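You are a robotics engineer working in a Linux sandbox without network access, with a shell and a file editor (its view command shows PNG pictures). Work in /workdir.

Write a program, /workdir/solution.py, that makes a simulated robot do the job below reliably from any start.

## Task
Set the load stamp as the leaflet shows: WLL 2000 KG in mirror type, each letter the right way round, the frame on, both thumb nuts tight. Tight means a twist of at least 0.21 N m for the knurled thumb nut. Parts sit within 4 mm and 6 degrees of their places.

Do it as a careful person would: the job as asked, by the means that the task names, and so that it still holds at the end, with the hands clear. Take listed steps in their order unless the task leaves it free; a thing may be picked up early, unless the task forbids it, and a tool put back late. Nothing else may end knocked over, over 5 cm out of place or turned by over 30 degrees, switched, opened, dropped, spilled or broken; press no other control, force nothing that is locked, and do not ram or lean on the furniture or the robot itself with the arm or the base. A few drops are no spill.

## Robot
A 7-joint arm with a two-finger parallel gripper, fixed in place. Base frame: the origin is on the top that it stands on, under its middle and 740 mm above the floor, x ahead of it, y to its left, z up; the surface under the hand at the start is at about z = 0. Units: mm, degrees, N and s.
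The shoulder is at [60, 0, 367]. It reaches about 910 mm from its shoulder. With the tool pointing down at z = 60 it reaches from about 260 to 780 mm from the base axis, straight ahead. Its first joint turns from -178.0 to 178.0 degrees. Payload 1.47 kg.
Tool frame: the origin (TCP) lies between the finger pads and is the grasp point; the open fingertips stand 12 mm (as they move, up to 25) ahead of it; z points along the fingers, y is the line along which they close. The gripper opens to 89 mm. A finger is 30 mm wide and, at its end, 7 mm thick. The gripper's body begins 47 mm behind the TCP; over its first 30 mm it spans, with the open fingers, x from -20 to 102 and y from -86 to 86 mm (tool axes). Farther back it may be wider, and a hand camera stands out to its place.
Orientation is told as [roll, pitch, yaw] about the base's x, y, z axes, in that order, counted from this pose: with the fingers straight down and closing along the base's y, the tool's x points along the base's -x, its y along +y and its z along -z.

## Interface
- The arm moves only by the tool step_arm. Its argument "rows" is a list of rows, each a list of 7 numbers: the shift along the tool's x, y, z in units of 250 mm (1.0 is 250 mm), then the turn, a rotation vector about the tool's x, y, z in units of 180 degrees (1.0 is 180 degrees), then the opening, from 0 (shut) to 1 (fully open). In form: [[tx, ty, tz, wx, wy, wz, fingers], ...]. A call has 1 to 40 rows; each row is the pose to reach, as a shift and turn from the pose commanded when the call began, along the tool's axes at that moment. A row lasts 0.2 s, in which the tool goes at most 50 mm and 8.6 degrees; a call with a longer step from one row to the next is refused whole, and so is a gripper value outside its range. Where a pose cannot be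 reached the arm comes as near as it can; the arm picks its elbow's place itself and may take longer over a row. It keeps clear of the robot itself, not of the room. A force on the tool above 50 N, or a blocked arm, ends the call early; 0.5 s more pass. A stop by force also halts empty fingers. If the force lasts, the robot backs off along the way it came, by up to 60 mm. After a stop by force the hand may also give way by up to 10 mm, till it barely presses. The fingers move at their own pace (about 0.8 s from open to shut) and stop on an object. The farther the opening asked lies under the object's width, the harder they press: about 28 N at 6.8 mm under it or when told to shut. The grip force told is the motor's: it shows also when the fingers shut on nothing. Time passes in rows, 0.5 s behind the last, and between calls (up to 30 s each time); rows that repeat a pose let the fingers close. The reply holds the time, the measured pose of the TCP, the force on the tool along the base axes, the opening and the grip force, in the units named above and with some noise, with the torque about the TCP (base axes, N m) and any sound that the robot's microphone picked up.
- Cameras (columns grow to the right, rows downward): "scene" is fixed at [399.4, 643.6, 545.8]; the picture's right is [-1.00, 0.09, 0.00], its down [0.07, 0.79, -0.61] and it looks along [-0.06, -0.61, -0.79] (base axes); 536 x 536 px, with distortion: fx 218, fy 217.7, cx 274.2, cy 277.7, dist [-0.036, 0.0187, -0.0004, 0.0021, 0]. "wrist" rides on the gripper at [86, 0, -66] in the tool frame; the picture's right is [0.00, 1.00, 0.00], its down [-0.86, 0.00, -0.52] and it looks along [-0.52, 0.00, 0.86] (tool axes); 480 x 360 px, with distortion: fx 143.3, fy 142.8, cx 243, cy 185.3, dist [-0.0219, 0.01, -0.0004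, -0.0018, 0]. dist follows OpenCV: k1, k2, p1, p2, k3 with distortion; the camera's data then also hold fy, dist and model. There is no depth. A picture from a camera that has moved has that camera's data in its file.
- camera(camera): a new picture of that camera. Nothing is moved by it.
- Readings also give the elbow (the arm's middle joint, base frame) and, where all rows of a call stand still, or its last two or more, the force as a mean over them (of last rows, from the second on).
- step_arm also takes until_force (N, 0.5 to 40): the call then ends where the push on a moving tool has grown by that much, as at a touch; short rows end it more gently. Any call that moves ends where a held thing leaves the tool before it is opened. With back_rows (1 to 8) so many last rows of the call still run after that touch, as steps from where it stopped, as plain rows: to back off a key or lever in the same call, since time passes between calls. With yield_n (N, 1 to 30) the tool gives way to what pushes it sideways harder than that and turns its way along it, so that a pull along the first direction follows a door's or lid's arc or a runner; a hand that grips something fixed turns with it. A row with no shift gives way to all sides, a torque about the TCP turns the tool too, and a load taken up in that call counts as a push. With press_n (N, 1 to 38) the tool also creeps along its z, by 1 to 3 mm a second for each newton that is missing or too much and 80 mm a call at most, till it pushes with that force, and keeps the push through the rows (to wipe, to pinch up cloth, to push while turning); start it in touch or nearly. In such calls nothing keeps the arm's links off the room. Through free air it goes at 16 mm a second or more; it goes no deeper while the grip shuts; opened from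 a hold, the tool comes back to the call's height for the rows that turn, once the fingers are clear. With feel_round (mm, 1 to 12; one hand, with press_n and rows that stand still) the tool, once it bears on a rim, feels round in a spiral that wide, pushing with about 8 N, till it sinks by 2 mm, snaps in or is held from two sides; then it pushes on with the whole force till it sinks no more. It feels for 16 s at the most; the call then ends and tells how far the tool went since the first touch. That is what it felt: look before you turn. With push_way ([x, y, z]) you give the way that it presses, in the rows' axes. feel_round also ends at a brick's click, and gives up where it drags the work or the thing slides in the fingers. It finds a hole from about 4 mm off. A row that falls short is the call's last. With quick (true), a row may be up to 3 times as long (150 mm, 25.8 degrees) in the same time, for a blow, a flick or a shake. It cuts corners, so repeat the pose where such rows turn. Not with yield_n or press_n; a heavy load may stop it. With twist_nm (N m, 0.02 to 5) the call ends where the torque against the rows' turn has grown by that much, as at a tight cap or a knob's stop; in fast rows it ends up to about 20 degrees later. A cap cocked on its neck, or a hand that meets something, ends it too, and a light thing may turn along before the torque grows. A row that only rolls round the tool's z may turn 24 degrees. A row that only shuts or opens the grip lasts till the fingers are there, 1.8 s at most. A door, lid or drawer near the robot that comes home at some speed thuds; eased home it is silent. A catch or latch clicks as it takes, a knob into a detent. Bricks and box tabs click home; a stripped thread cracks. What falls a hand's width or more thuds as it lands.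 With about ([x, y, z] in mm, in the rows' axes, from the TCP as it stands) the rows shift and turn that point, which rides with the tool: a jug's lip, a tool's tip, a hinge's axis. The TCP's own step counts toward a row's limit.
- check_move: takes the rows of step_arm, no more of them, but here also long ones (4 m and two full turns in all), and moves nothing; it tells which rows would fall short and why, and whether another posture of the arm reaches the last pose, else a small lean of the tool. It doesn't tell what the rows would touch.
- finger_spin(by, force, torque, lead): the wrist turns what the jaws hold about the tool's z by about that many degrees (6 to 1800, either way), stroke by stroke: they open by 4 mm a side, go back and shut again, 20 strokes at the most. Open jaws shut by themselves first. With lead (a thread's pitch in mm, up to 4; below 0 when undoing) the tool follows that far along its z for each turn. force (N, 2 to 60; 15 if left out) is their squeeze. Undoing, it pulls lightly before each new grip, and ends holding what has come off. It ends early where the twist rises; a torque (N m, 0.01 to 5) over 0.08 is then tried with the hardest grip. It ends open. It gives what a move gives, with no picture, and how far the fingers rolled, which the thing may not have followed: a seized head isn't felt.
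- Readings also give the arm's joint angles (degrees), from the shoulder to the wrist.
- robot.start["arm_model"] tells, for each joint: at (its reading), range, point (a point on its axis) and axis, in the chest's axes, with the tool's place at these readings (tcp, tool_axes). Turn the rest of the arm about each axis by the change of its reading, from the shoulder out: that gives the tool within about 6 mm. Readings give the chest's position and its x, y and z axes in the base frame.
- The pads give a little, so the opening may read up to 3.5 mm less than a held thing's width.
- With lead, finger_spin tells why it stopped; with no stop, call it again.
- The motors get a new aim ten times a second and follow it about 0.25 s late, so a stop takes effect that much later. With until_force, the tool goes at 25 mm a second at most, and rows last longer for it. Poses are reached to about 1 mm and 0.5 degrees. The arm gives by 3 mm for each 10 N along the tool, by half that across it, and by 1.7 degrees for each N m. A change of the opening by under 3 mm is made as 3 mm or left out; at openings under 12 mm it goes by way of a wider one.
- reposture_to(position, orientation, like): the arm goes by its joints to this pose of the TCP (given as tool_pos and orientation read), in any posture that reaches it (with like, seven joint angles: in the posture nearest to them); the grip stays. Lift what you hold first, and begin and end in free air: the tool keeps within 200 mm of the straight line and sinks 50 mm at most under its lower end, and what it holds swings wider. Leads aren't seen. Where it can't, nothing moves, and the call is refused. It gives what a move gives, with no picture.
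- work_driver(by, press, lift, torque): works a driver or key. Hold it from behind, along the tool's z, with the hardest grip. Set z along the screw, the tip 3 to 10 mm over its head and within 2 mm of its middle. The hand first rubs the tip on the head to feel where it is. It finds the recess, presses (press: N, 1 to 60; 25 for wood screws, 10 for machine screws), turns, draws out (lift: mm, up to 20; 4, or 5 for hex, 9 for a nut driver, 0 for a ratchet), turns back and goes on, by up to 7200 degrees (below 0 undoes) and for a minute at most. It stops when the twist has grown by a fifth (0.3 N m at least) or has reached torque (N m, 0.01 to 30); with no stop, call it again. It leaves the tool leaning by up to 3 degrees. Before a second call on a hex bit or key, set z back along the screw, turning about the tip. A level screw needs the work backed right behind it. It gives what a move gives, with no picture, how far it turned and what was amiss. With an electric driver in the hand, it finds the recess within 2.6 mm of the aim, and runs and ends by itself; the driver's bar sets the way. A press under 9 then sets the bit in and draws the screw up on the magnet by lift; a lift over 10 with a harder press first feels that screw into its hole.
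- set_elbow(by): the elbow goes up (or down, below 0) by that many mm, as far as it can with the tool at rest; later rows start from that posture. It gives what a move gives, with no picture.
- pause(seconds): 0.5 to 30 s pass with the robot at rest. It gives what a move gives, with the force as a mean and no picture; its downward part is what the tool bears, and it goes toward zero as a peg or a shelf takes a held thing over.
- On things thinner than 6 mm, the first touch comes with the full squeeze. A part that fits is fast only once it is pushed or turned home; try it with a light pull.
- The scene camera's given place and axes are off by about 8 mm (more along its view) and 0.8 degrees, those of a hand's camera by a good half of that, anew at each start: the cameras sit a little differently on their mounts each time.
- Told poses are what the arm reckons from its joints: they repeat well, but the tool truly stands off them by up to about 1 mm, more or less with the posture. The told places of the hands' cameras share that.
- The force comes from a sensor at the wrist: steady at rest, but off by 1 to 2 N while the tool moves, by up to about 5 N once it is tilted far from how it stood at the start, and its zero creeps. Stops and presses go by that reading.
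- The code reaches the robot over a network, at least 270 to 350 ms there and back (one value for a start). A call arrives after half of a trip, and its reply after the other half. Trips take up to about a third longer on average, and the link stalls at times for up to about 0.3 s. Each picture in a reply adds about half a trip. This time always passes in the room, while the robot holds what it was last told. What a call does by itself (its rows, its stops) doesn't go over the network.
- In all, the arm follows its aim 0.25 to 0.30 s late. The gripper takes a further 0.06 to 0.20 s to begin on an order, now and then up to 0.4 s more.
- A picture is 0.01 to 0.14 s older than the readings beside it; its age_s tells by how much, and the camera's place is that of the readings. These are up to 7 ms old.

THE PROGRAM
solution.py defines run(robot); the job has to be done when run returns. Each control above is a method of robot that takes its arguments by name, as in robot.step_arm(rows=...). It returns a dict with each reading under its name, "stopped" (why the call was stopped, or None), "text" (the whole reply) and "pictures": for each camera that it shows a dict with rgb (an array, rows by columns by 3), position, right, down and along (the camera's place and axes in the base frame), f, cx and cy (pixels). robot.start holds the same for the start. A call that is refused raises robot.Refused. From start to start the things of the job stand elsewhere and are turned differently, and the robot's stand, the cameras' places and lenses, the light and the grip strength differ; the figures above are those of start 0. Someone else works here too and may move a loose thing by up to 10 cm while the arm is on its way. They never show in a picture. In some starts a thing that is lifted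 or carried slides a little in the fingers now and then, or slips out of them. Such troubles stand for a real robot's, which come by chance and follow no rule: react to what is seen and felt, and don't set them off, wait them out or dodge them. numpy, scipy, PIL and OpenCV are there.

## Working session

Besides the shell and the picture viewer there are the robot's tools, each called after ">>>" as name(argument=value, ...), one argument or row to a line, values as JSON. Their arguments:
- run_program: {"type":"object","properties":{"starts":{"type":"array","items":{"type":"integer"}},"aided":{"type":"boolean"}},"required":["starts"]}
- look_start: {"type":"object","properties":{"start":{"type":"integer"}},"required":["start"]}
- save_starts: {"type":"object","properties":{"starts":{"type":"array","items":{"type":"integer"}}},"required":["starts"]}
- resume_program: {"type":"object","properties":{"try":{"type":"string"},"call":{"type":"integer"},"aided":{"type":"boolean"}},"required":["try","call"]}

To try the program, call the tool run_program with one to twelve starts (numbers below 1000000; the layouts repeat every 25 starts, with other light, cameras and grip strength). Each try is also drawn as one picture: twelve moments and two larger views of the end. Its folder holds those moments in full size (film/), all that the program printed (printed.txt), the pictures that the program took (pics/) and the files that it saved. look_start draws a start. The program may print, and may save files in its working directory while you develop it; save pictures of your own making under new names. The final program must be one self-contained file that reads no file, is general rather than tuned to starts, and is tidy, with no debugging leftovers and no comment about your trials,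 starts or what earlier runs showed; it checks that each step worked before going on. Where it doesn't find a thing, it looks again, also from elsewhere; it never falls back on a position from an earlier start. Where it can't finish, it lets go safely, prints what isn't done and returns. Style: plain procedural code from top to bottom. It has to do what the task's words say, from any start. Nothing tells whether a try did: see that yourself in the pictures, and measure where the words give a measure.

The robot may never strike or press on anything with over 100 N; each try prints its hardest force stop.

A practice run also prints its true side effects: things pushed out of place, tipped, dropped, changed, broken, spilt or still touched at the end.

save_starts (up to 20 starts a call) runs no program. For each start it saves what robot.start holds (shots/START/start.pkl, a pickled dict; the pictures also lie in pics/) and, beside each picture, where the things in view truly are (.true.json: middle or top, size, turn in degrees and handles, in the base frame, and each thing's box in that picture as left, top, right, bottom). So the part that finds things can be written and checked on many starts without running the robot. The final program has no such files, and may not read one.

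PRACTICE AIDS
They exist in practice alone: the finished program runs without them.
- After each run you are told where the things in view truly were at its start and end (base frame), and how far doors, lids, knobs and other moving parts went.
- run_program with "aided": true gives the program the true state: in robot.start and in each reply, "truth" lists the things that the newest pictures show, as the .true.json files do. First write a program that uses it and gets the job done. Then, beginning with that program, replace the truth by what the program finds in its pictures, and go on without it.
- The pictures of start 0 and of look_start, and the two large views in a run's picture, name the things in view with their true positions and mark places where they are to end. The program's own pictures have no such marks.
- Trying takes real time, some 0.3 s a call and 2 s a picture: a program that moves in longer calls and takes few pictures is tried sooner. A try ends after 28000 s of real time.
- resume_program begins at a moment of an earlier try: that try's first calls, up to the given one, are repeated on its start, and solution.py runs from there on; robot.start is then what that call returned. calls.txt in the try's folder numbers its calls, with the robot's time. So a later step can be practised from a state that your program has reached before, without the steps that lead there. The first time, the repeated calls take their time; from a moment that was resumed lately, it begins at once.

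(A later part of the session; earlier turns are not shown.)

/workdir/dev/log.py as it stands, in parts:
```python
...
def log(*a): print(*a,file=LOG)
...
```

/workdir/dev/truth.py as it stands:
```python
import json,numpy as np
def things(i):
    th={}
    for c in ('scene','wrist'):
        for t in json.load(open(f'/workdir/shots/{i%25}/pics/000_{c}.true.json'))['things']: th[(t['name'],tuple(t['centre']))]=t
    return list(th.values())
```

```bash
cd /workdir && cat dev/log.py dev/main.py dev/off.py tmp/lg.sh tmp/vw.py; ls runs | tail -30; ls -la runs/021_start12 | head -50; du -sh runs
```

```text
# ---- dev only: logging
import pickle, time
np.set_printoptions(suppress=True,precision=2,linewidth=170)
KIND={'letter w block':'W','letter l block':'L','blank block':'blank','figure two block':'2','zero block':'0','kilogram block':'KG','figure four block':'4','letter t block':'T','knurled thumb nut':'nut','clamp frame':'frame','type holder':'holder','frame rest':'rest','type board':'board','leaflet':'leaflet'}
LOG=open('log.txt','w',buffering=1); CALLS=[0]
def log(*a): print(*a,file=LOG)
class Logged:
    def __init__(s,r): s.r=r; s.truth=r.start.get('truth')
    def __getattr__(s,n):
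        f=getattr(s.r,n)
        if n in('start','Refused'): return f
        def call(**k):
            import sys
            who=[]; fr=sys._getframe(1)
            while fr and len(who)<4: who.append(fr.f_code.co_name); fr=fr.f_back
            try: r=f(**k)
            except s.r.Refused as e:
                CALLS[0]+=1; log(CALLS[0],n,'REFUSED',e); raise
            CALLS[0]+=1
            a={x:y for x,y in k.items() if x not in('rows','position','orientation','like')}
            if 'tool_pos' in r:
                H=world.holder['pose'] if hasattr(world,'holder') else np.eye(4)
                P=shift(r['tool_pos']); P[:3,:3]=Rotation.from_euler('xyz',r['orientation'],degrees=True).as_matrix(); P=inv(H)@P
                F=np.array(r.get('mean force',r['wrist_force']))@H[:3,:3]; T=np.array(r['torque'])@H[:3,:3]
                extra=[l for l in r['text'].split('\n') if l.split(':')[0] not in('t','tool_pos','orientation','wrist_force','mean force','torque','opening','grip_force','joint angles','elbow','chest position','chest axes',"joints allow a turn about the tool's z of") and l.strip()]
                log(CALLS[0],f"t{r['t']:.0f}",'<'.join(who[::1][:3]),n if n!='step_arm' else len(k['rows']),a or '','uvz',at(P).round(1),'rpy',Rotation.from_matrix(P[:3,:3]).as_euler('xyz',degrees=True).round(1),'F',F.round(1),'T',T.round(2),'op',r['opening'],'|',' / '.join(extra)[:330])
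            else: log(CALLS[0],'<'.join(who[:3]),n,a)
            if r.get('truth'): s.truth=r['truth']
            return r
        return call
def checkpoint(tag):
    pickle.dump((dict(vars(world)),{k:v for k,v in vars(arm).items() if k not in('robot','reply')}),open(f'state_{tag}.pkl','wb')); log('CHECKPOINT',tag,'call',CALLS[0])
def restore(robot,f):
    w,a=pickle.load(open(f,'rb')); vars(world).update(w); arm.failed=[]; vars(arm).update(a); arm.robot=robot; note(robot.start)
def truth(*ks):
    H=world.holder['pose']
    for t in arm.robot.truth or []:
        if KIND[t['name']] in ks: log('   TRUE',KIND[t['name']],apply(inv(H),[t['centre']])[0].round(1),'yaw',round((t['yaw']-yaw_of(H)+180)%360-180),'tilt',t['tilt'],t['foot_top_z'],{k:v for k,v in t.items() if k not in('name','centre','yaw','tilt','foot_top_z','size','box')} )
RESUME=None
try: RESUME=open('/workdir/dev/resume.txt').read().split() or None
except FileNotFoundError: pass
def spy(name,show):
    f=globals()[name]
    def g(*a,**k):
        t0=time.process_time(); r=f(*a,**k); log('  ##',name,show(r,*a,**k),f'{time.process_time()-t0:.1f}s'); return r
    globals()[name]=g
def rel(P): p=inv(world.holder['pose'])@P; return f"uvz{at(p).round(1)} yaw{yaw_of(p):.0f} lean{lean_of(p):.0f}"
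def desc(t): return t and f"{t['kind']} {rel(t['pose'])} s{t.get('score',0):.0f}"
spy('inspect',lambda r,s,p:f"{s} {apply(inv(world.holder['pose']),[p])[0].round()} -> {desc(r)}")
spy('is_there',lambda r,t:f"{desc(t)} {r}")
spy('fit_edges',lambda r,T,V,reaches,*a,**k:f"{r} {len(V)}v "+(desc(T[0]) if T and T[0]['kind']!='holder' else str(at(T[0]['pose']).round(2))+f" {yaw_of(T[0]['pose']):.2f}") if T else '')
_fit=fit_edges
def fit_edges(T,*a,**k):
    return (_fit if T and T[0]['kind'] not in WIDTH else _fit.__closure__[0].cell_contents)(T,*a,**k)
_agree=agreement
def agreement(kind,poses,clues,shifts=np.zeros((1,2))):
    r=_agree(kind,poses,clues,shifts)
    if len(shifts)==289: log('  ## agreement',kind,r.max(1).round(),shifts[r[0].argmax()])
    return r
spy('plan_shift',lambda r,b:f"{desc(b)} -> "+(f"w{r[0]['width']:.0f} cost{r[0]['cost']:.1f} tilt{lean_of(b['pose']@r[0]['hold'],-Z):.0f} to {rel(r[1])} tilt{lean_of(r[1]@r[0]['hold'],-Z):.0f}" if r else 'None'))
spy('setting_grasp',lambda r,b,p:f"{desc(b)} -> "+(f"cost{r['cost']:.1f} side{at(r['hold'])[0]}" if r else 'None'))
spy('holder_stays',lambda r:r); spy('try_travel',lambda r,*a:r) if 0 else 0; spy('feel_into',lambda r,*a:r)
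spy('height_over',lambda r,p:f"{r:.1f}")
spy('touch',lambda r,*a,**k:f"{r:.1f}")
_print=print
def print(*a,**k):
    _print(*a,**k)
    if 'file' not in k: _print('PRINT',*a,file=LOG)
_snap=snap; VIEWS=[]
def snap():
    v=_snap(); VIEWS.append((CALLS[0],v.told,v.lens,v.gap,v.rgb.astype(np.uint8)))
    if arm.held: truth(arm.held['kind']); log('   HELD',desc(arm.held))
    return v
def insist(name, step, *arguments):
    for attempt in range(10):
        try:
            if attempt: let_go()
            step(*arguments); return True
        except Exception as trouble:
            print(f"Trouble in {name}: {trouble}.")
            if not isinstance(trouble,Trouble):
                import traceback; log(traceback.format_exc())
            if hasattr(world,'holder'): checkpoint(f'T{CALLS[0]}')
            if attempt>=5: return False
def run(robot):
    robot=Logged(robot); first=0
    if RESUME: restore(robot,f'/workdir/runs/{RESUME[0]}/state_{RESUME[1]}.pkl'); first=int(RESUME[-1])
    else: learn_arm(robot); world.lens_in_hand = inv(arm.pose) @ view_of(robot.start["pictures"]["wrist"]).told
    try:
        for k,step in list(enumerate(STEPS))[first:]:
            if k: checkpoint(k)
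            log('STEP',k,step[0])
            if not insist(*step): print('GAVE UP'); break
            truth(*KIND.values()) if k in (9,12) else truth(LINE[k-1] if 0<k<9 else 'frame' if k==10 else 'nut') if k else [log('   KNOWN',desc(t)) for t in world.things]
        else: print('DONE')
        let_go()
    finally: pickle.dump(VIEWS,open('views.pkl','wb'))
import glob,pickle,sys,time
sys.path.insert(0,'/workdir/dev')
for f in sorted(glob.glob('/workdir/src/*.py')): exec(compile(open(f).read(),f,'exec'))
from truth import things as true_things
np.set_printoptions(suppress=True,precision=2,linewidth=170)
KIND={'letter w block':'W','letter l block':'L','blank block':'blank','figure two block':'2','zero block':'0','kilogram block':'KG','figure four block':'4','letter t block':'T','knurled thumb nut':'nut','clamp frame':'frame','type holder':'holder','frame rest':'rest','type board':'board','leaflet':'leaflet'}
def from_truth(T):
    out=[]
    for t in T:
        k=KIND[t['name']]; P=flat(*t['centre'][:2],t['yaw'],t['foot_top_z'][0])
        if k=='holder': P=P@shift(0,-49.4,0)
        out.append(dict(kind=k,pose=P,tilt=t['tilt'],true=t))
    H=[t for t in out if t['kind']=='holder'][0]['pose']
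    if not any(t['kind']=='leaflet' for t in out): out.append(dict(kind='leaflet',pose=H@shift(20,300,0),tilt=0))
    return out
def fake(i):
    learn_arm(SimpleNamespace(start=pickle.load(open(f'/workdir/shots/{i%25}/start.pkl','rb'))))
DATA={int(f.split('start')[1].split('/')[0]):f for f in sorted(glob.glob('/workdir/runs/01[234]_start*/data.pkl'))}
def save(f,im): cv2.imwrite(f,np.ascontiguousarray(np.clip(im,0,255).astype(np.uint8)[...,::-1]) if im.ndim==3 else np.clip(im,0,255).astype(np.uint8))
def load(i):
    d=pickle.load(open(DATA[i],'rb')); fake(i)
    V=[SimpleNamespace(**dict(v,rgb=np.float32(v['rgb']))) for v in d['views']]
    world.mount=np.eye(4); world.things=[]; world.unseen=0; world.views=[]
    world.lens_in_hand=inv(V[0].tool)@V[0].told
    T=from_truth(d['truth'])
    return V,T
def tiles(t,k,f='/workdir/tmp/a.png'):
    t=[np.dstack([x]*3) if x.ndim==2 else x for x in t]
    while len(t)%k: t.append(t[0]*0)
    save(f,np.vstack([np.hstack(t[r*k:r*k+k]) for r in range(len(t)//k)]))
def of(T,k): return [t for t in T if t['kind']==k]
def err(P,T,k):
    e=min([inv(t['pose'])@P for t in of(T,k)],key=lambda e:length(at(e)[:2])); return np.r_[at(e)[:2],(yaw_of(e)+90)%180-90].round(1)
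def big(i):
    V,T=load(i)
    hi=[v for v in V if v.tag=='high']; mid=[v for v in V if v.tag in('high','mid')]
    c=np.mean([eye_of(v) for v in hi],0)
    _,rgb,seen=mosaic(hi,c*[1,1,0],400,8); ch=chroma(rgb)[seen]; world.wood=np.median(ch[ch[:,1]<np.median(ch[:,1])+0.05],0)
    H,s=match_patches('holder',hi,c,500,22); F,f=match_patches('frame',hi,at(H),400,26,range(0,180,3))
    y=round(yaw_of(H))
    L,l=match_patches('leaflet',mid,at(H@shift(0,300,0)),160,0,range(y-16,y+17,2))
    B=[match_patches('board',mid,at(H@shift(u,0,0)),160,9,range(y-45,y+46,2))[0] for u in(-300,300)]
    world.things=[dict(kind='holder',pose=H),dict(kind='frame',pose=shift(0,0,21)@F),dict(kind='leaflet',pose=L)]+[dict(kind='board',pose=b) for b in B]
    return V,T
def ready(i):
    V,T=load(i); c=pickle.load(open(f'/workdir/tmp/cal{i}.pkl','rb')); world.mount,world.things,world.wood=c['mount'],c['things'],c['wood']
    for t in T: t['views']=[v for v in V if v.tag==('close',t.get('true',{}).get('name'),tuple(t.get('true',{}).get('centre',())))]
    return V,T
def state(run,k):
    fake(int(run.split('start')[1]))
    w,a=pickle.load(open(f'/workdir/runs/{run}/state_{k}.pkl','rb')); vars(world).update(w); vars(arm).update(a); arm.reply={'opening':arm.opening}
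    return {c:SimpleNamespace(told=t,lens=l,gap=g,rgb=np.float32(r)) for c,t,l,g,r in pickle.load(open(f'/workdir/runs/{run}/views.pkl','rb'))}
def rel(P): p=inv(world.holder['pose'])@P; return f"uvz{at(p).round(1)} yaw{yaw_of(p):.0f} lean{lean_of(p):.0f}"
def desc(t): return t and f"{t['kind']} {rel(t['pose'])} s{t.get('score',0):.0f}"
#!/bin/bash
# lg.sh run from-pattern lines
sed -n "/$2/,\$p" /workdir/runs/$1/log.txt | grep -v "snap<\|height_over" | sed "s/: the force on the tool.*//; s/, 'push_way[^}]*//; s/reposture_to//; s/try_travel<//; s/'until_force'/uf/; s/  */ /g; s/\[ /[/g" | cut -c1-${4:-210} | head -${3:-40}
import sys,pickle,numpy as np,cv2
# usage: vw.py run call1 call2 ... (nearest views at/after these calls)
V=pickle.load(open(f'/workdir/runs/{sys.argv[1]}/views.pkl','rb'))
t=[]
for c in map(int,sys.argv[2:]):
    v=min(V,key=lambda v:abs(v[0]-c)); im=cv2.resize(v[4][:260],None,fx=1.4,fy=1.4,interpolation=cv2.INTER_CUBIC)[...,::-1].copy()
    cv2.putText(im,str(v[0]),(4,16),0,0.6,(0,255,255),1); t.append(im)
while len(t)%2: t.append(t[0]*0)
cv2.imwrite('/workdir/tmp/a.png',np.vstack([np.hstack(t[i:i+2]) for i in range(0,len(t),2)]))
013_start102
013_start105
013_start106
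013_start121
014_start104
014_start107
014_start109
014_start110
014_start111
014_start113
014_start115
014_start117
014_start120
014_start122
014_start123
014_start124
015_start0
015_start3
016_start0
016_start12
016_start3
016_start8
017_start0
018_start8
019_start8
020_start8
021_start0
021_start12
021_start3
021_start8
total 1432
drwxr-xr-x  2 agent agent    4096 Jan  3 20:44 .
drwxr-xr-x 42 agent agent    4096 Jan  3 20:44 ..
-rw-r--r--  1 agent agent   11215 Jan  1  1970 calls.txt
-rw-r--r--  1 agent agent 1126917 Jan  1  1970 film.png
-rw-r--r--  1 agent agent   79236 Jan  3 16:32 log.txt
-rw-r--r--  1 agent agent     483 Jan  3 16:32 printed.txt
-rw-r--r--  1 agent agent   86729 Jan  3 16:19 solution.py
-rw-r--r--  1 agent agent    5735 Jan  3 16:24 state_1.pkl
-rw-r--r--  1 agent agent    5950 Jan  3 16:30 state_10.pkl
-rw-r--r--  1 agent agent    5926 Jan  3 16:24 state_2.pkl
-rw-r--r--  1 agent agent    5929 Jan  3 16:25 state_3.pkl
-rw-r--r--  1 agent agent    5932 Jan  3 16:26 state_4.pkl
-rw-r--r--  1 agent agent    5935 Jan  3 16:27 state_5.pkl
-rw-r--r--  1 agent agent    5938 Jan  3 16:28 state_6.pkl
-rw-r--r--  1 agent agent    5941 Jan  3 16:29 state_7.pkl
-rw-r--r--  1 agent agent    5944 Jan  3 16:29 state_8.pkl
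-rw-r--r--  1 agent agent    5947 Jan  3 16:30 state_9.pkl
-rw-r--r--  1 agent agent    5732 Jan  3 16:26 state_T301.pkl
-rw-r--r--  1 agent agent    5948 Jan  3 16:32 state_T493.pkl
-rw-r--r--  1 agent agent    5950 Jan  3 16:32 state_T503.pkl
-rw-r--r--  1 agent agent    5950 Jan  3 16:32 state_T505.pkl
-rw-r--r--  1 agent agent    5950 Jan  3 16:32 state_T507.pkl
-rw-r--r--  1 agent agent    5950 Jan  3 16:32 state_T509.pkl
-rw-r--r--  1 agent agent    5950 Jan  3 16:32 state_T511.pkl
605M	runs
```

```bash
cd /workdir && ls -la runs/*/views.pkl runs/*/data.pkl 2>&1; ls tmp | head -80; ls shots | head -30; cat runs/021_start*/printed.txt
```

```text
-rw-r--r-- 1 agent agent 30624642 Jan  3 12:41 runs/012_start16/data.pkl
-rw-r--r-- 1 agent agent 31143567 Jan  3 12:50 runs/013_start102/data.pkl
-rw-r--r-- 1 agent agent 31662553 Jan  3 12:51 runs/013_start105/data.pkl
-rw-r--r-- 1 agent agent 31143548 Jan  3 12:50 runs/013_start106/data.pkl
-rw-r--r-- 1 agent agent 30624645 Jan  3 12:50 runs/013_start121/data.pkl
-rw-r--r-- 1 agent agent 30624543 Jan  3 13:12 runs/014_start104/data.pkl
-rw-r--r-- 1 agent agent 28548464 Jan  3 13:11 runs/014_start107/data.pkl
-rw-r--r-- 1 agent agent 31143586 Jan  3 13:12 runs/014_start109/data.pkl
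-rw-r--r-- 1 agent agent 31662553 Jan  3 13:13 runs/014_start110/data.pkl
-rw-r--r-- 1 agent agent 32181577 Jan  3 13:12 runs/014_start111/data.pkl
-rw-r--r-- 1 agent agent 31143548 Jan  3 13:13 runs/014_start113/data.pkl
-rw-r--r-- 1 agent agent 32700565 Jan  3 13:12 runs/014_start115/data.pkl
-rw-r--r-- 1 agent agent 30624524 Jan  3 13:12 runs/014_start117/data.pkl
-rw-r--r-- 1 agent agent 30624524 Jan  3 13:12 runs/014_start120/data.pkl
-rw-r--r-- 1 agent agent 32700565 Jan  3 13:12 runs/014_start122/data.pkl
-rw-r--r-- 1 agent agent 31662572 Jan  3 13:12 runs/014_start123/data.pkl
-rw-r--r-- 1 agent agent 31143603 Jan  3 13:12 runs/014_start124/data.pkl
-rw-r--r-- 1 agent agent  2593778 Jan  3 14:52 runs/017_start0/views.pkl
-rw-r--r-- 1 agent agent  1037606 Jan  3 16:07 runs/020_start8/views.pkl
Ra.pkl
Rb.pkl
a.png
b.png
cal102.pkl
cal104.pkl
cal105.pkl
cal106.pkl
cal107.pkl
cal109.pkl
cal110.pkl
cal111.pkl
cal113.pkl
cal115.pkl
cal117.pkl
cal120.pkl
cal121.pkl
cal122.pkl
cal123.pkl
cal124.pkl
cal16.pkl
f1.py
g_0.npy
g_2.npy
g_4.npy
g_KG.npy
g_L.npy
g_T.npy
g_W.npy
g_blank.npy
lay.py
lay.txt
lg.sh
m1.py
m10.py
m2.py
m3.py
m4.py
m5.py
m6.py
m7.py
m8.py
m9.py
oa.txt
ob.txt
p1.py
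p2.py
p3.py
q1.py
v.py
vw.py
x21.npy
0
1
10
11
12
13
14
15
16
17
18
19
2
20
21
22
23
24
3
4
5
6
7
8
9
DONE
Trouble in setting block 4 (blank): the blank is not where it was.
Trouble in putting the frame on: the frame is not seated.
Trouble in putting the frame on: the fingers cannot get at the frame.
Trouble in putting the frame on: the fingers cannot get at the frame.
Trouble in putting the frame on: the fingers cannot get at the frame.
Trouble in putting the frame on: the fingers cannot get at the frame.
Trouble in putting the frame on: the fingers cannot get at the frame.
GAVE UP
Trouble in setting block 2 (L): the L has slipped in the fingers.
Trouble in setting block 2 (L): a move ended early (stopped in row 1: the held thing left the tool; the commanded pose is now the measured one).
Trouble in setting block 2 (L): the L is not where it was.
Trouble in setting block 4 (blank): the blank has slipped in the fingers.
Trouble in setting block 8 (0): the 0 is not where it was.
Trouble in putting the frame on: the frame has slipped in the fingers.
Trouble in putting the frame on: the fingers cannot get at the frame.
Trouble in putting the frame on: the fingers cannot get at the frame.
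Trouble in putting the frame on: the fingers cannot get at the frame.
Trouble in putting the frame on: the fingers cannot get at the frame.
Trouble in putting the frame on: the fingers cannot get at the frame.
GAVE UP
Trouble in setting block 8 (0): the 0 has slipped in the fingers.
Trouble in setting block 9 (KG): the KG has slipped in the fingers.
Trouble in tightening the second nut: a move ended early (None).
DONE
```

```bash
cd /workdir && grep -n "PRINT" runs/021_start8/log.txt runs/021_start3/log.txt runs/021_start12/log.txt | cut -c1-150; n=$(grep -n "PRINT Trouble in tightening" runs/021_start8/log.txt | cut -d: -f1); sed -n "$((n-14)),$((n+30))p" runs/021_start8/log.txt | grep -v "snap<\|height_over" | sed "s/  */ /g; s/\[ /[/g" | cut -c1-330
```

```text
runs/021_start8/log.txt:597:PRINT Trouble in setting block 8 (0): the 0 has slipped in the fingers.
runs/021_start8/log.txt:678:PRINT Trouble in setting block 9 (KG): the KG has slipped in the fingers.
runs/021_start8/log.txt:912:PRINT Trouble in tightening the second nut: a move ended early (None).
runs/021_start8/log.txt:954:PRINT DONE
runs/021_start3/log.txt:362:PRINT Trouble in setting block 2 (L): the L has slipped in the fingers.
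runs/021_start3/log.txt:365:PRINT Trouble in setting block 2 (L): a move ended early (stopped in row 1: the held thing left the tool; the commanded po
runs/021_start3/log.txt:387:PRINT Trouble in setting block 2 (L): the L is not where it was.
runs/021_start3/log.txt:564:PRINT Trouble in setting block 4 (blank): the blank has slipped in the fingers.
runs/021_start3/log.txt:908:PRINT Trouble in setting block 8 (0): the 0 is not where it was.
runs/021_start3/log.txt:998:PRINT Trouble in putting the frame on: the frame has slipped in the fingers.
runs/021_start3/log.txt:1016:PRINT Trouble in putting the frame on: the fingers cannot get at the frame.
runs/021_start3/log.txt:1025:PRINT Trouble in putting the frame on: the fingers cannot get at the frame.
runs/021_start3/log.txt:1034:PRINT Trouble in putting the frame on: the fingers cannot get at the frame.
runs/021_start3/log.txt:1043:PRINT Trouble in putting the frame on: the fingers cannot get at the frame.
runs/021_start3/log.txt:1052:PRINT Trouble in putting the frame on: the fingers cannot get at the frame.
runs/021_start3/log.txt:1054:PRINT GAVE UP
runs/021_start12/log.txt:413:PRINT Trouble in setting block 4 (blank): the blank is not where it was.
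runs/021_start12/log.txt:765:PRINT Trouble in putting the frame on: the frame is not seated.
runs/021_start12/log.txt:778:PRINT Trouble in putting the frame on: the fingers cannot get at the frame.
runs/021_start12/log.txt:782:PRINT Trouble in putting the frame on: the fingers cannot get at the frame.
runs/021_start12/log.txt:786:PRINT Trouble in putting the frame on: the fingers cannot get at the frame.
runs/021_start12/log.txt:790:PRINT Trouble in putting the frame on: the fingers cannot get at the frame.
runs/021_start12/log.txt:794:PRINT Trouble in putting the frame on: the fingers cannot get at the frame.
runs/021_start12/log.txt:796:PRINT GAVE UP
 TRUE nut [129. -0.3 34. ] yaw 155 tilt 0 [27.0, 41.0] {}
 HELD nut uvz[-128.7 0.8 100.7] yaw150 lean0 s134
 ## holder_stays True 0.0s
593 t1268 move<lower_onto<put_nut_on 2 {'until_force': 6} uvz [-128.9 -0.8 83.1] rpy [0. 0.1 -10. ] F [-0. 0.1 -0.5] T [-0.04 -0. -0.01] op 27.3 | 
594 t1270 move<touch<g 13 {'until_force': 3} uvz [-129.4 -0.3 69.5] rpy [0. 0.1 -10. ] F [-0.9 0.8 -1. ] T [-0.04 -0.07 0.01] op 27.3 | stopped in row 9: the force on the tool changed by as much as was asked; the commanded pose now lies on the row's line, as far along as the tool got
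 ## touch 12.7 0.0s
595 t1288 move<feel_into<g 11 {'press_n': 6, 'feel_round': 4, 'push_way': [-0.0017453283658983086, -0.0, 0.9999984769132877]} uvz [-129.2 0.4 62.4] rpy [-0.6 0.7 -9.4] F [-0.7 -0.1 5.5] T [-0.16 0.03 0. ] op 27.3 | the tool went since the first touch: [0.1, -0.8, -0.2]
596 t1290 move<feel_into<g 2 uvz [-129. 0.4 62.4] rpy [-0.7 0.7 -9.4] F [-5.4 -8.3 1. ] T [-0.17 0.05 0. ] op 27.3 | 
 ## feel_into True 0.0s
597 t1292 move<grip<release 3 uvz [-129.2 0.2 62.4] rpy [-0.7 0.7 -9.4] F [-0.3 0.1 -0.1] T [0.01 -0.04 0.01] op 39.3 | 
598 t1293 move<put_nut_on<fasten 2 uvz [-125.5 6.5 112.8] rpy [-0.2 0.6 -9.9] F [-0.2 0.2 -0.3] T [-0.04 -0.03 0.01] op 39.3 | 
PRINT Trouble in tightening the second nut: a move ended early (None).
CHECKPOINT T598 call 598
599 t1294 move<let_go<insist 1 uvz [-125.8 5.9 119.5] rpy [-0.2 0.6 -9.9] F [-0.1 0.1 -0.4] T [-0.03 -0.03 0. ] op 39.3 | 
600 t1295 move<grip<run_nut_down 3 uvz [-125.7 6. 119.5] rpy [-0.2 0.6 -9.9] F [-0.1 0.2 -0.3] T [-0.04 -0.01 0. ] op 39.3 | 
601 t1297 try_travel<travel<run_nut_down reposture_to uvz [-129.5 -0.3 109.6] rpy [0.1 0.1 0.2] F [-0.1 0.1 -0.1] T [-0.01 -0.01 0.01] op 39.3 | 
602 t1300 move<touch<g 10 {'until_force': 6} uvz [-128.4 0.2 64.6] rpy [0.1 0.1 0.1] F [-0.1 0.4 0. ] T [-0.08 -0.03 0.02] op 39.3 | 
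 ## touch 0.7 0.0s
603 t1301 move<grip<run_nut_down 3 uvz [-128.6 -0. 64.9] rpy [-0.1 -0.3 0.1] F [-0.2 -0.3 0.5] T [-0.07 -0.03 0.01] op 27.6 | 
604 t1366 run_nut_down<fasten<insist finger_spin {'by': 1080, 'force': 25, 'torque': 0.35, 'lead': 1.25} uvz [-129. 0. 62.3] rpy [0.8 0.2 179.5] F [0.2 0. -0.3] T [-0.02 0.03 0.01] op 41.7 | fingers rolled: 1080.0 / strokes: 7
605 t1367 move<run_nut_down<fasten 1 {'until_force': 6} uvz [-128.9 -0.2 62.3] rpy [0.2 0. 179.5] F [0.1 0.1 -0.1] T [-0.01 0.01 0.01] op 41.7 | 
606 t1430 run_nut_down<fasten<insist finger_spin {'by': 1080, 'force': 25, 'torque': 0.35, 'lead': 1.25} uvz [-129.1 -0.2 58.7] rpy [0.2 -0.4 129.9] F [-0.2 0.2 -0.1] T [-0.03 -0.01 0. ] op 41.1 | fingers rolled: 950.0 / strokes: 6
607 t1431 move<run_nut_down<fasten 1 {'until_force': 6} uvz [-128.2 -0.2 58. ] rpy [-0. 0.1 129.9] F [-0. 0.3 0.1] T [-0.04 -0.01 0. ] op 41.1 | 
608 t1499 run_nut_down<fasten<insist finger_spin {'by': 1080, 'force': 25, 'torque': 0.35, 'lead': 1.25} uvz [-129.4 -0.7 56.7] rpy [0.3 0.2 -102.6] F [-0.1 0.1 -0.3] T [-0.06 -0.02 0.01] op 41.7 | fingers rolled: 363.0 / strokes: 8 / stopped: the twist at the wrist rose to the torque asked for
609 t1500 move<run_nut_down<fasten 1 {'until_force': 6} uvz [-129.4 -0.7 56.7] rpy [0.3 0.2 -102.6] F [0.1 0.3 -0.3] T [-0.05 0.02 0.02] op 41.7 | 
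610 t1502 move<grip<run_nut_down 3 uvz [-129.4 -0.7 56.7] rpy [0.3 0.3 -102.5] F [-0.1 0.2 -0. ] T [0.09 0.19 0.09] op 27.6 | 
611 t1503 move<run_nut_down<fasten 20 {'twist_nm': 0.27} uvz [-129.4 -0.7 56.7] rpy [0.2 0.3 -102.8] F [0.4 -0.6 1.3] T [-0.1 -0.14 0.03] op 27.6 | stopped in row 3: the torque grew by the amount asked; the commanded pose is now the measured one
612 t1505 move<grip<run_nut_down 3 uvz [-129.4 -0.7 56.6] rpy [0.2 0.3 -102.7] F [-0.2 0.2 -0.3] T [-0.04 -0.03 0.02] op 39.6 | 
613 t1506 move<run_nut_down<fasten 2 uvz [-128.7 -0.9 116.8] rpy [0.2 0.3 -102.7] F [-0.2 0.3 -0.5] T [-0.06 -0.03 0. ] op 39.6 | 
614 t1508 move<grip<nut_is_down 3 uvz [-128.6 -0.6 116.6] rpy [0.3 0.3 -102.7] F [-0.1 0.4 -0.4] T [-0.06 -0.02 0. ] op 88.8 | 
615 t1510 try_travel<look<look_round reposture_to uvz [-122. -83.9 81.9] rpy [-0.1 0.2 -44. ] F [-0.1 0.2 -0.3] T [-0.06 -0. 0.01] op 88.8 | 
617 t1514 try_travel<look<look_round reposture_to uvz [-141.3 -98.3 82. ] rpy [0. 0. -134.1] F [0.1 0.4 -0.4] T [-0.05 0.01 0. ] op 88.8 | 
619 t1516 try_travel<look<look_round reposture_to uvz [-205.4 35.9 81. ] rpy [0. 0. -164.1] F [-0.5 0.5 0.2] T [-0.08 -0.07 0.01] op 88.8 | 
 ## fit_edges 97 3v nut uvz[-128.8 -0.2 27.5] yaw0 lean0 s134 0.0s
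 TRUE W [75.2 0. 30. ] yaw 0 tilt 0 [15.0, 45.0] {}
 TRUE L [54.7 0.4 30. ] yaw 0 tilt 0 [15.0, 45.0] {}
 TRUE L [39.2 0.1 30. ] yaw 0 tilt 0 [15.0, 45.0] {}
 TRUE blank [25. -0.2 26. ] yaw -180 tilt 0 [15.0, 37.0] {}
 TRUE 2 [10.2 0.2 30. ] yaw 0 tilt 0 [15.0, 45.0] {}
```

```bash
cd /workdir && for s in 0 3 8 12; do echo == $s; grep -h "## agreement" runs/021_start$s/log.txt | sed 's/  ## agreement//; s/  */ /g; s/\.//g; s/\[ /[/g' | tr '\n' ';'; echo; done
```

```text
== 0
 W [207 137] [0 0]; W [175 128] [0 0]; L [119 64] [0 0]; L [129 76] [0 -1]; L [124 64] [0 0]; L [135 106] [0 -1]; blank [75 75] [0 0]; blank [56 56] [1 0]; 2 [181 149] [0 0]; 2 [130 100] [0 0]; 2 [109 59] [0 -1]; 0 [161 161] [0 0]; 0 [153 153] [1 -1]; 0 [178 178] [0 0]; 0 [169 169] [0 -1]; 0 [185 185] [0 0]; 0 [153 153] [0 0]; 0 [144 144] [0 -1]; KG [246 126] [0 0]; KG [213 90] [0 0]; KG [262 107] [1 -1];
== 3
 W [196 169] [0 1]; W [171 135] [1 1]; L [117 64] [0 0]; L [-61 -60] [8 2]; L [107 57] [0 1]; L [142 92] [1 0]; L [123 82] [0 -1]; L [106 53] [0 1]; L [140 91] [0 0]; L [125 95] [0 -1]; blank [85 85] [0 0]; blank [26 26] [1 1]; blank [59 59] [1 0]; 2 [132 95] [0 1]; 2 [149 110] [0 0]; 0 [143 143] [0 0]; 0 [177 177] [1 0]; 0 [136 136] [1 0]; 0 [190 190] [0 0]; 0 [151 151] [0 -2]; 0 [175 175] [0 0]; 0 [178 178] [0 1]; 0 [159 159] [-1 -2]; KG [248 158] [1 0]; KG [272 136] [0 0];
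== 8
 W [179 133] [0 0]; W [155 114] [1 -1]; L [116 70] [0 0]; L [138 77] [0 -1]; L [90 53] [0 0]; L [126 73] [1 0]; blank [35 35] [1 1]; blank [69 69] [0 0]; blank [60 60] [0 0]; 2 [139 92] [0 0]; 2 [125 81] [0 -1]; 0 [140 140] [0 0]; 0 [151 151] [-1 -1]; 0 [178 178] [0 0]; 0 [158 158] [0 -1]; 0 [161 161] [0 0]; 0 [192 192] [0 0]; 0 [153 153] [0 -1]; KG [215 108] [0 0]; KG [218 107] [0 0]; KG [256 137] [0 -1];
== 12
 W [151 114] [1 0]; W [169 114] [0 0]; L [115 69] [0 0]; L [107 79] [0 -2]; L [101 55] [0 0]; L [107 62] [0 0]; L [121 75] [1 0]; blank [-46 -46] [5 -6]; blank [69 69] [0 1]; blank [54 54] [1 0]; 2 [104 73] [0 0]; 2 [129 86] [1 0]; 0 [153 153] [1 0]; 0 [157 156] [0 -1]; 0 [171 171] [0 0]; 0 [159 159] [1 0]; 0 [169 169] [-1 0]; 0 [164 164] [1 -1]; KG [272 165] [0 0]; KG [251 130] [0 -1];
```

```bash
cd /workdir && cat > tmp/ln.sh <<'E'
#!/bin/bash
# ln.sh run fromline toline [width]
sed -n "$2,$3p" /workdir/runs/$1/log.txt | grep -v "snap<\|height_over" | sed "s/: the force on the tool.*//; s/, 'push_way[^}]*//; s/reposture_to//; s/try_travel<//; s/'until_force'/uf/; s/  */ /g; s/\[ /[/g; s/ \]/]/g; s/\. / /g; s/\.\]/]/g" | cut -c1-${4:-190}
E
chmod +x tmp/ln.sh; tmp/ln.sh 021_start3 355 390; echo ......; tmp/ln.sh 021_start3 878 912
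```

```text
 ## agreement L [117 64] [0 0]
 ## is_there L uvz[0.4 163.3 0] yaw-167 lean0 s93 True 0.0s
288 t550 move<pick_up<bring_block 2 {uf: 8} uvz [0.6 162.8 66.4] rpy [-0.1 0 -166.6] F [-0.7 0.1 0.5] T [-0.02 -0.09 -0.01] op 31.5 | 
289 t552 move<touch<g 6 {uf: 6} uvz [-0.2 163.1 36.4] rpy [-0.1 0 -166.6] F [-0.5 -0 0.7] T [-0.01 -0.06 -0.01] op 31.5 | 
 ## touch 0.7 0.0s
290 t554 move<grip<pick_up 3 uvz [-0.1 162.9 36.1] rpy [0 0 -166.6] F [-0.3 -0.2 0.7] T [-0.04 -0.06 -0.01] op 22.0 | 
291 t556 move<pick_up<bring_block 3 uvz [-0 162.2 96.7] rpy [-0.1 0 -166.6] F [-0.7 -0.1 0.1] T [0 -0.08 -0.01] op 14.1 | 
PRINT Trouble in setting block 2 (L): the L has slipped in the fingers.
CHECKPOINT T291 call 291
292 t556 move<grip<let_go 3 uvz [-0 162.5 96.4] rpy [-0.1 0 -166.6] F [-0.3 -0 0.1] T [-0.01 -0.04 -0.01] op 0.0 | stopped in row 1: the held thing left the tool; the commanded pose is now t
PRINT Trouble in setting block 2 (L): a move ended early (stopped in row 1: the held thing left the tool; the commanded pose is now the measured one).
CHECKPOINT T292 call 292
293 t558 move<let_go<insist 1 uvz [0.4 162.5 119.7] rpy [-0.1 0 -166.6] F [-0.4 -0.3 0.2] T [0.04 -0.04 -0.02] op 0.0 | 
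 ## setting_grasp L uvz[-367.6 211.9 0] yaw128 lean0 s161 -> None 0.1s
 ## setting_grasp L uvz[-0 162.3 60.5] yaw-167 lean0 s93 -> cost2.1 side0.0 0.1s
294 t560 move<grip<pick_up 3 uvz [-0 162.8 119.6] rpy [-0.1 0 -166.6] F [-0.4 -0 0.3] T [0 -0.03 -0.02] op 36.9 | 
295 t561 travel<pick_up uvz [0.1 161.9 171.2] rpy [-0.2 -0.1 -166.6] F [-0.5 0.4 0.6] T [-0.05 -0.05 -0.02] op 36.9 | 
 ## agreement L [-61 -60] [8 2]
 ## is_there L uvz[-0 162.3 60.5] yaw-167 lean0 s93 False 0.0s
297 t563 move<grip<look_again 3 uvz [-0 162.1 171.4] rpy [-0.1 0 -166.6] F [-0.4 0.1 0.3] T [-0.02 -0.02 -0.03] op 88.7 | 
298 t567 look<look_round uvz [35.7 89.7 93.4] rpy [-1.5 -19.9 -27.7] F [-0.5 -0 0.5] T [-0.02 -0.02 0] op 88.7 | 
300 t568 look<look_round uvz [34.4 89.4 133.3] rpy [-1.6 -19.7 -27.8] F [-0.6 0.7 0.3] T [-0.09 -0.05 -0.03] op 88.7 | 
301 t572 look<look_round uvz [-54.8 133.3 126.4] rpy [-13.5 -15.1 -176.2] F [-0.4 -0.5 0.5] T [0.05 -0.05 -0.05] op 88.7 | 
302 t574 look<look_round uvz [-54.6 132.9 86.2] rpy [-13.5 -15.1 -176.1] F [0 -0.6 0.3] T [0.06 0 -0.05] op 88.7 | 
304 t575 look<look_round uvz [-54.1 132.6 126.9] rpy [-13.7 -15 -176.2] F [-0.4 -0.4 0.6] T [0.04 -0.07 -0.05] op 88.7 | 
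305 t577 look<look_round uvz [-74 45.1 114.5] rpy [-0.1 0 -178.1] F [-0.5 -0 0.4] T [0 -0.05 -0.02] op 88.7 | 
306 t578 look<look_round uvz [-75.1 44.8 75] rpy [0 -0.1 -178.1] F [-0.1 0.1 0.7] T [-0.01 0.01 -0.01] op 88.7 | 
 ## inspect block [-0 162 76] -> L uvz[-20.4 179.4 0] yaw-163 lean0 s98 5.8s
PRINT Trouble in setting block 2 (L): the L is not where it was.
CHECKPOINT T307 call 307
308 t585 move<let_go<insist 2 uvz [-73.6 44 119.7] rpy [0 -0.1 -178.1] F [-0.5 -0.3 0.1] T [0.04 -0.07 -0.01] op 88.7 | 
 ## setting_grasp L uvz[-367.6 211.9 0] yaw128 lean0 s161 -> None 0.1s
......
 HELD 0 uvz[-63.2 -0.4 80.4] yaw0 lean0 s197
 ## holder_stays True 0.0s
618 t1243 move<lower_onto<bring_block 2 {uf: 6} uvz [-61.8 0.1 71.6] rpy [0.1 -0.2 179.8] F [-0.6 0.3 -0.5] T [-0.06 -0.09 -0.02] op 22.0 | 
619 t1246 move<touch<g 13 {uf: 3} uvz [-62.6 -0.2 55.4] rpy [-0.2 0.2 179.8] F [-1.1 -0.1 0.7] T [-0.05 -0.08 -0.03] op 22.0 | stopped in row 10
 ## touch 10.2 0.0s
620 t1264 move<feel_into<g 11 {'press_n': 8, 'feel_round': 3} uvz [-59.7 -0.1 54.8] rpy [0.2 0.1 -177.3] F [-0.2 0.8 7] T [0.15 -0.01 -0.05] op 22.0 | the tool went since the first touch: [-
621 t1265 move<feel_into<g 2 uvz [-57.9 -0.6 55] rpy [0.2 0.2 -178.4] F [-1.1 4.2 1.2] T [0.13 -0.07 -0.06] op 22.0 | 
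622 t1282 move<feel_into<g 11 {'press_n': 8, 'feel_round': 3} uvz [-56.8 -0.5 54.8] rpy [0.7 0.1 179.9] F [0 1.1 7.2] T [0.15 -0.09 -0.02] op 22.0 | the tool went since the first touch: [-0.
623 t1283 move<feel_into<g 2 uvz [-56 -0.4 54.8] rpy [0.6 0.1 -179.4] F [-2.1 3.4 1.4] T [0.14 -0.03 -0.06] op 22.0 | 
 ## feel_into False 0.0s
624 t1286 move<grip<release 3 uvz [-56 -0.4 54.7] rpy [0.5 0.1 -179.4] F [-0.6 0.3 0.6] T [-0.04 -0.09 -0.02] op 34.4 | 
625 t1288 move<leave_in_pocket<bring_block 2 uvz [-55.2 -1.4 107.5] rpy [0.9 0.4 -178.9] F [-0.7 0.3 0.6] T [-0.05 -0.1 -0.02] op 34.4 | 
626 t1290 move<grip<look_again 3 uvz [-55.2 -1.7 107.6] rpy [0.9 0.4 -178.9] F [-0.5 0.2 0.5] T [-0.04 -0.09 -0.02] op 88.7 | 
627 t1291 look<look_round uvz [-55 -2.5 146.9] rpy [0.8 0.4 -178.9] F [-0.6 0.4 0.9] T [-0.06 -0.08 -0.03] op 88.7 | 
628 t1295 look<look_round uvz [-29.3 -81.9 114.2] rpy [0.1 -0.3 -27.9] F [-0.8 0.5 0.5] T [-0.08 -0.11 -0.03] op 88.7 | 
629 t1296 look<look_round uvz [-30.1 -81.3 74.6] rpy [-0.1 0 -28.1] F [-0.8 0.2 0.5] T [-0.03 -0.12 -0.02] op 88.7 | 
631 t1298 look<look_round uvz [-30.5 -81.3 114.9] rpy [-0.1 0.1 -28.1] F [-0.9 0.5 0.4] T [-0.08 -0.12 -0.03] op 88.7 | 
632 t1300 look<look_round uvz [-46.1 -93.9 114.6] rpy [-0.1 -0.1 -118.1] F [-0.7 0.1 0.6] T [-0.03 -0.11 -0.03] op 88.7 | 
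633 t1302 look<look_round uvz [-45.7 -93.8 75] rpy [-0.1 -0.1 -118] F [-0.7 0.2 0.7] T [-0.04 -0.09 -0.02] op 88.7 | 
635 t1305 look<look_round uvz [-45.1 -95.1 113.8] rpy [-0.1 0 -117.9] F [-0.7 0.2 0.7] T [-0.05 -0.11 -0.02] op 88.7 | 
636 t1307 look<look_round uvz [-149.4 11.7 114.8] rpy [0 0.2 -148.2] F [-1 0.2 0.8] T [-0.02 -0.15 -0.02] op 88.7 | 
637 t1309 look<look_round uvz [-149.2 11.8 74.8] rpy [0 0.2 -148.2] F [-0.7 0.1 0.4] T [-0.03 -0.08 -0.02] op 88.7 | 
 ## inspect block [-62 0 30] -> 0 uvz[-56.6 -0.7 15] yaw1 lean0 s202 4.3s
PRINT Trouble in setting block 8 (0): the 0 is not where it was.
CHECKPOINT T638 call 638
639 t1315 move<let_go<insist 2 uvz [-150 12 120.5] rpy [0 0.2 -148.2] F [-0.6 0.4 0.5] T [-0.08 -0.09 -0.03] op 88.7 | 
640 t1317 move<grip<push_home 3 uvz [-150 12 120.3] rpy [0 0.2 -148.2] F [-0.6 0.2 0.5] T [-0.03 -0.11 -0.03] op 0.0 | 
641 t1318 travel<push_home uvz [-88.6 0.3 85.2] rpy [0.1 0.1 179.7] F [-0.7 -0 0.7] T [0 -0.11 -0.03] op 0.0 | 
```

```bash
cd /workdir && for s in 0 8 12; do echo == $s; n=$(grep -n "STEP 10" runs/021_start$s/log.txt | cut -d: -f1); tmp/ln.sh 021_start$s $((n+10)) $((n+50)) 170 | grep -v "look<\|## touch" | head -26; done
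```

```text
== 0
 ## fit_edges 223 1v frame uvz[-6.2 -148.4 21] yaw-178 lean0 s0 0.0s
 ## is_there frame uvz[-6.2 -148.4 21] yaw-178 lean0 s0 True 0.0s
539 t1054 move<pick_up<take_frame 2 {uf: 8} uvz [-6.1 -148.6 70.6] rpy [-0.4 -0.1 2.1] F [-0 0.5 -0.2] T [-0.08 -0 0.03] op 60.8 | 
540 t1056 move<touch<g 6 {uf: 6} uvz [-5.5 -148.4 40.4] rpy [-0.4 -0.1 2.1] F [0.3 0.4 -0.1] T [-0.08 0.04 0.02] op 60.8 | 
541 t1058 move<grip<pick_up 3 uvz [-5.4 -148.7 40.6] rpy [0 0 2] F [0.1 0.4 0.3] T [-0.13 0.01 0.02] op 46.1 | 
542 t1060 move<pick_up<take_frame 3 uvz [-5.5 -148.5 101] rpy [-0.4 0.1 2.1] F [0.2 0.6 -1.7] T [-0.09 0.05 0.03] op 46.1 | 
543 t1062 travel<lower_frame uvz [0.1 -0.2 102.8] rpy [0.1 -0.1 0] F [0.1 0.6 -1.3] T [-0.11 0.01 0.03] op 46.1 | 
 TRUE frame [-1.1 0.1 86] yaw 0 tilt 0 [83.0, 88.0] {}
 HELD frame uvz[0.1 -0.2 83.2] yaw-180 lean0 s0
 ## fit_edges 59 1v frame uvz[-1.2 -0.2 81.8] yaw-180 lean0 s0 0.0s
545 t1066 move<lower_frame<put_frame_on 2 {uf: 15} uvz [0.9 0.2 77.7] rpy [0.1 -0.1 0] F [-0 0.5 -1.5] T [-0.09 -0.01 0.03] op 46.1 | 
 TRUE frame [-0.1 0.1 61] yaw 0 tilt 0 [58.0, 63.0] {}
 HELD frame uvz[-0.4 0.2 56.7] yaw-180 lean0 s0
 ## fit_edges 61 1v frame uvz[-0.4 0.2 56.2] yaw-180 lean0 s0 0.1s
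547 t1068 move<lower_frame<put_frame_on 2 {uf: 6} uvz [1.5 0.1 70] rpy [0.1 -0.1 0] F [0.2 0.3 -1.7] T [-0.06 0.02 0.03] op 46.1 | 
548 t1069 move<touch<g 14 {uf: 4} uvz [0.9 0.5 63.1] rpy [0 0 0] F [0.2 0.5 -0.2] T [-0.11 0.05 0.03] op 46.1 | stopped in row 6
549 t1074 move<feel_into<g 11 {'press_n': 8, 'feel_round': 2} uvz [0.7 -0.7 45.9] rpy [0.1 0 0] F [1.3 -0.3 3.9] T [-0.1 0.03 0.01] op 46.1 | the tool went since the firs
550 t1075 move<feel_into<g 2 uvz [0.6 -0.8 48.3] rpy [0.1 -0.1 0] F [0.1 0.5 -1.7] T [-0.08 -0 0.01] op 46.1 | 
 ## feel_into True 0.0s
551 t1077 move<touch<g 3 {uf: 5} uvz [0.7 -0.7 45.7] rpy [0.1 0 0] F [0.4 0.4 0.1] T [-0.11 0.03 0.02] op 46.1 | stopped in row 3
552 t1078 move<grip<release 3 uvz [0.7 -0.7 45.7] rpy [0.1 0 0] F [0.1 0.6 -0.4] T [-0.09 -0 0.01] op 57.9 | 
553 t1080 move<lower_frame<put_frame_on 3 uvz [0.8 -0.9 116.5] rpy [0.1 0 0.1] F [-0.3 0.7 -0.4] T [-0.11 -0.05 0.02] op 57.9 | 
554 t1082 move<grip<frame_is_seated 3 uvz [0.6 -0.8 116.2] rpy [0.1 0 0] F [-0.1 0.6 -0.4] T [-0.11 -0.05 0.02] op 88.8 | 
 ## fit_edges 304 3v frame uvz[-0.4 -0.4 21.5] yaw0 lean0 s0 0.1s
 TRUE frame [-0.1 -0.9 26] yaw 0 tilt 0 [23.0, 28.0] {}
CHECKPOINT 11 call 560
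== 8
 ## fit_edges 172 1v frame uvz[74.1 -172.6 21] yaw168 lean0 s0 0.0s
 ## is_there frame uvz[74.1 -172.6 21] yaw168 lean0 s0 True 0.0s
511 t940 move<pick_up<take_frame 2 {uf: 8} uvz [59.7 -169.4 73.2] rpy [-0.2 -14.8 -11.7] F [-0 0.1 -0.9] T [-0.03 -0.03 0] op 60.9 | 
512 t942 move<touch<g 6 {uf: 6} uvz [67.9 -171.1 43.6] rpy [-0.3 -15 -11.6] F [-0.2 0.3 -0.9] T [-0.07 -0.04 -0.01] op 60.9 | 
513 t944 move<grip<pick_up 3 uvz [67.9 -171.2 43.7] rpy [-0.3 -14.9 -11.6] F [-0.3 0.2 -0.3] T [-0.03 -0.23 -0.04] op 45.9 | 
514 t946 move<pick_up<take_frame 3 uvz [68.2 -171.4 103.5] rpy [-0.2 -14.5 -11.5] F [-0 0.4 -3.6] T [0.05 0.14 0.05] op 45.9 | 
515 t948 travel<lower_frame uvz [-6.3 0.7 105.7] rpy [-0 -15.1 -0.3] F [-0.2 0.2 -2] T [-0.04 -0.07 -0.02] op 45.9 | 
 TRUE frame [-0.5 0.7 85] yaw 0 tilt 6 [66.0, 103.0] {}
 HELD frame uvz[-0.2 0.6 83] yaw180 lean0 s0
 ## fit_edges 53 1v frame uvz[-1.5 0.7 80.6] yaw180 lean7 s0 0.1s
517 t950 move<lower_frame<put_frame_on 2 {uf: 15} uvz [-8.1 -0.8 81.4] rpy [0.1 -22.5 0.3] F [-0.4 0.4 -2.2] T [-0.07 -0.11 -0.02] op 45.9 | 
 TRUE frame [0.3 0 62] yaw 0 tilt 1 [56.0, 68.0] {}
 HELD frame uvz[-0.1 -0.7 57.1] yaw-180 lean0 s0
 ## fit_edges 30 1v frame uvz[0.8 -0.7 56.6] yaw-180 lean1 s0 0.0s
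519 t952 move<lower_frame<put_frame_on 2 {uf: 6} uvz [-8.6 -0.4 73.7] rpy [-0.1 -21.7 0.4] F [-0.1 0.6 -2.5] T [-0.1 -0.07 -0.04] op 45.9 | 
520 t954 move<touch<g 13 {uf: 4} uvz [-8.7 -0.1 66.1] rpy [-0.1 -21.7 0.4] F [-0.6 0.1 -2.2] T [-0.03 -0.13 -0.02] op 45.9 | stopped in row 6
521 t973 move<feel_into<g 11 {'press_n': 8, 'feel_round': 2} uvz [-9.1 -0.1 49.7] rpy [0.1 -22 -0] F [0.7 0.4 5.4] T [-0.1 -0.14 0] op 45.9 | the tool went since the firs
522 t974 move<feel_into<g 2 uvz [-9.6 -0.4 49.8] rpy [0.1 -22 0.2] F [2.5 1.3 0.2] T [-0.08 -0.06 -0.14] op 45.9 | 
 ## feel_into True 0.0s
523 t975 move<touch<g 2 {uf: 5} uvz [-9.6 -0.4 49.8] rpy [0.1 -22 0.2] F [0.8 0.6 -0.5] T [-0.07 -0.09 -0.05] op 45.9 | stopped in row 2
524 t977 move<grip<release 3 uvz [-10.7 -1.1 49.8] rpy [0.1 -22 0.2] F [0.1 0.5 -1] T [-0.06 -0.06 -0.03] op 58.5 | 
525 t978 move<lower_frame<put_frame_on 3 uvz [-10.6 -1 120.3] rpy [0.1 -21.9 0.2] F [-0.5 0.8 -0.8] T [-0.1 -0.11 -0.05] op 58.5 | 
526 t980 move<grip<frame_is_seated 3 uvz [-10.7 -1.1 119.9] rpy [0.1 -22 0.2] F [-0.2 0.4 -1] T [-0.06 -0.07 -0.03] op 88.8 | 
 ## fit_edges 229 3v frame uvz[-1.4 -0.8 19.3] yaw0 lean7 s0 0.1s
533 t990 move<grip<press_frame_down 3 uvz [192.8 24.4 132.1] rpy [0.1 -0.1 16.1] F [-0.3 0.3 -0.3] T [-0.04 -0.06 0] op 0.0 | 
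534 t993 travel<press_frame_down uvz [107.3 0.2 113] rpy [0.2 0 -89.7] F [0.3 0.1 -0.4] T [-0.05 0.05 0.01] op 0.0 | 
== 12
 ## fit_edges 229 1v frame uvz[-36.2 -197.6 21] yaw170 lean0 s0 0.0s
 ## is_there frame uvz[-36.2 -197.6 21] yaw170 lean0 s0 True 0.1s
460 t868 move<pick_up<take_frame 2 {uf: 8} uvz [-35.9 -198.1 71.2] rpy [-0.2 -0.2 -9.9] F [-0.3 -0.4 0.1] T [0.07 -0.04 0] op 60.8 | 
461 t870 move<touch<g 6 {uf: 6} uvz [-36.2 -197.5 40.4] rpy [-0.2 -0.2 -9.9] F [-0.6 0 0.3] T [-0 -0.08 0] op 60.8 | 
462 t873 move<grip<pick_up 3 uvz [-36 -197.7 40.5] rpy [-0.3 -0.2 -9.8] F [-0.4 0 0.6] T [-0.05 -0.43 0.03] op 46.0 | 
463 t874 move<pick_up<take_frame 3 uvz [-35.1 -197.9 99.9] rpy [-0.4 0.4 -9.8] F [0 -0.2 -3.8] T [0.07 0.32 0.01] op 46.0 | 
464 t876 travel<lower_frame uvz [0.5 0.4 102.4] rpy [0 0.2 -0.5] F [-0.3 0.1 -0.9] T [-0.01 -0.04 -0.01] op 46.0 | 
 TRUE frame [-1.3 0 86] yaw 0 tilt 6 [67.0, 105.0] {}
 HELD frame uvz[0.5 0.4 82.8] yaw179 lean0 s0
 ## fit_edges 52 1v frame uvz[-2.6 0.5 81.5] yaw179 lean9 s0 0.1s
466 t879 move<lower_frame<put_frame_on 3 {uf: 15} uvz [-0.7 0.6 78.6] rpy [-0.1 -8.7 0.4] F [-0.7 0 -0.9] T [0.01 -0.1 0] op 46.0 | 
 TRUE frame [1.6 0.3 62] yaw 0 tilt 3 [53.0, 71.0] {}
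 HELD frame uvz[-0.6 0.6 57.5] yaw-180 lean0 s0
 ## fit_edges 63 1v frame uvz[1 0.6 55.6] yaw-180 lean2 s0 0.1s
468 t881 move<lower_frame<put_frame_on 2 {uf: 6} uvz [-1.4 -0.5 72.5] rpy [0.1 -7.2 0.3] F [-0.3 -0 -0.9] T [0 -0.04 0] op 46.0 | 
469 t885 move<touch<g 13 {uf: 4} uvz [-1.2 -0.4 47.6] rpy [0 -7.2 0.4] F [-0.4 -0.1 0.7] T [-0.02 -0.06 0] op 46.0 | stopped in row 13
 ## feel_into True 0.0s
470 t886 move<touch<g 2 {uf: 5} uvz [-1.2 -0.4 47.6] rpy [0 -7.2 0.4] F [-0.4 -0.3 1] T [0.02 -0.06 0.02] op 46.0 | stopped in row 2
471 t888 move<grip<release 3 uvz [-1.2 -0.4 47.6] rpy [0 -7.2 0.4] F [-0.4 -0.1 0.4] T [0.02 -0.06 0.01] op 58.5 | 
472 t889 move<lower_frame<put_frame_on 3 uvz [-1.4 -0.8 118.2] rpy [0.1 -7.2 0.4] F [-0.2 0.4 0.3] T [-0.03 -0.03 0] op 58.5 | 
473 t891 move<grip<frame_is_seated 3 uvz [-1.6 -0.6 117.8] rpy [0 -7.2 0.4] F [-0.4 0 0.2] T [0.01 -0.09 0] op 88.9 | 
 ## fit_edges 255 3v frame uvz[-0 0.3 18.8] yaw0 lean1 s0 0.1s
480 t900 move<grip<press_frame_down 3 uvz [178.1 50.5 135.7] rpy [0 -0.2 36.1] F [-0.5 -0.1 0.1] T [0.04 -0.08 0] op 0.0 | 
481 t902 travel<press_frame_down uvz [107.1 -0.4 113.4] rpy [0 0.2 90] F [-0.4 0.2 0.3] T [-0.01 -0.06 0] op 0.0 | 
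482 t910 move<touch<g 33 {uf: 10} uvz [108.4 0.6 52.3] rpy [0 0.2 89.8] F [-0.3 -0.5 1.3] T [0.01 -0.11 -0.01] op 0.0 | stopped in row 33
483 t912 move<press_frame_down<put_frame_on 3 uvz [108 -0.2 113.1] rpy [0.1 -0.4 90] F [-0.4 -0 0.3] T [0.01 -0.07 0] op 0.0 | 
```

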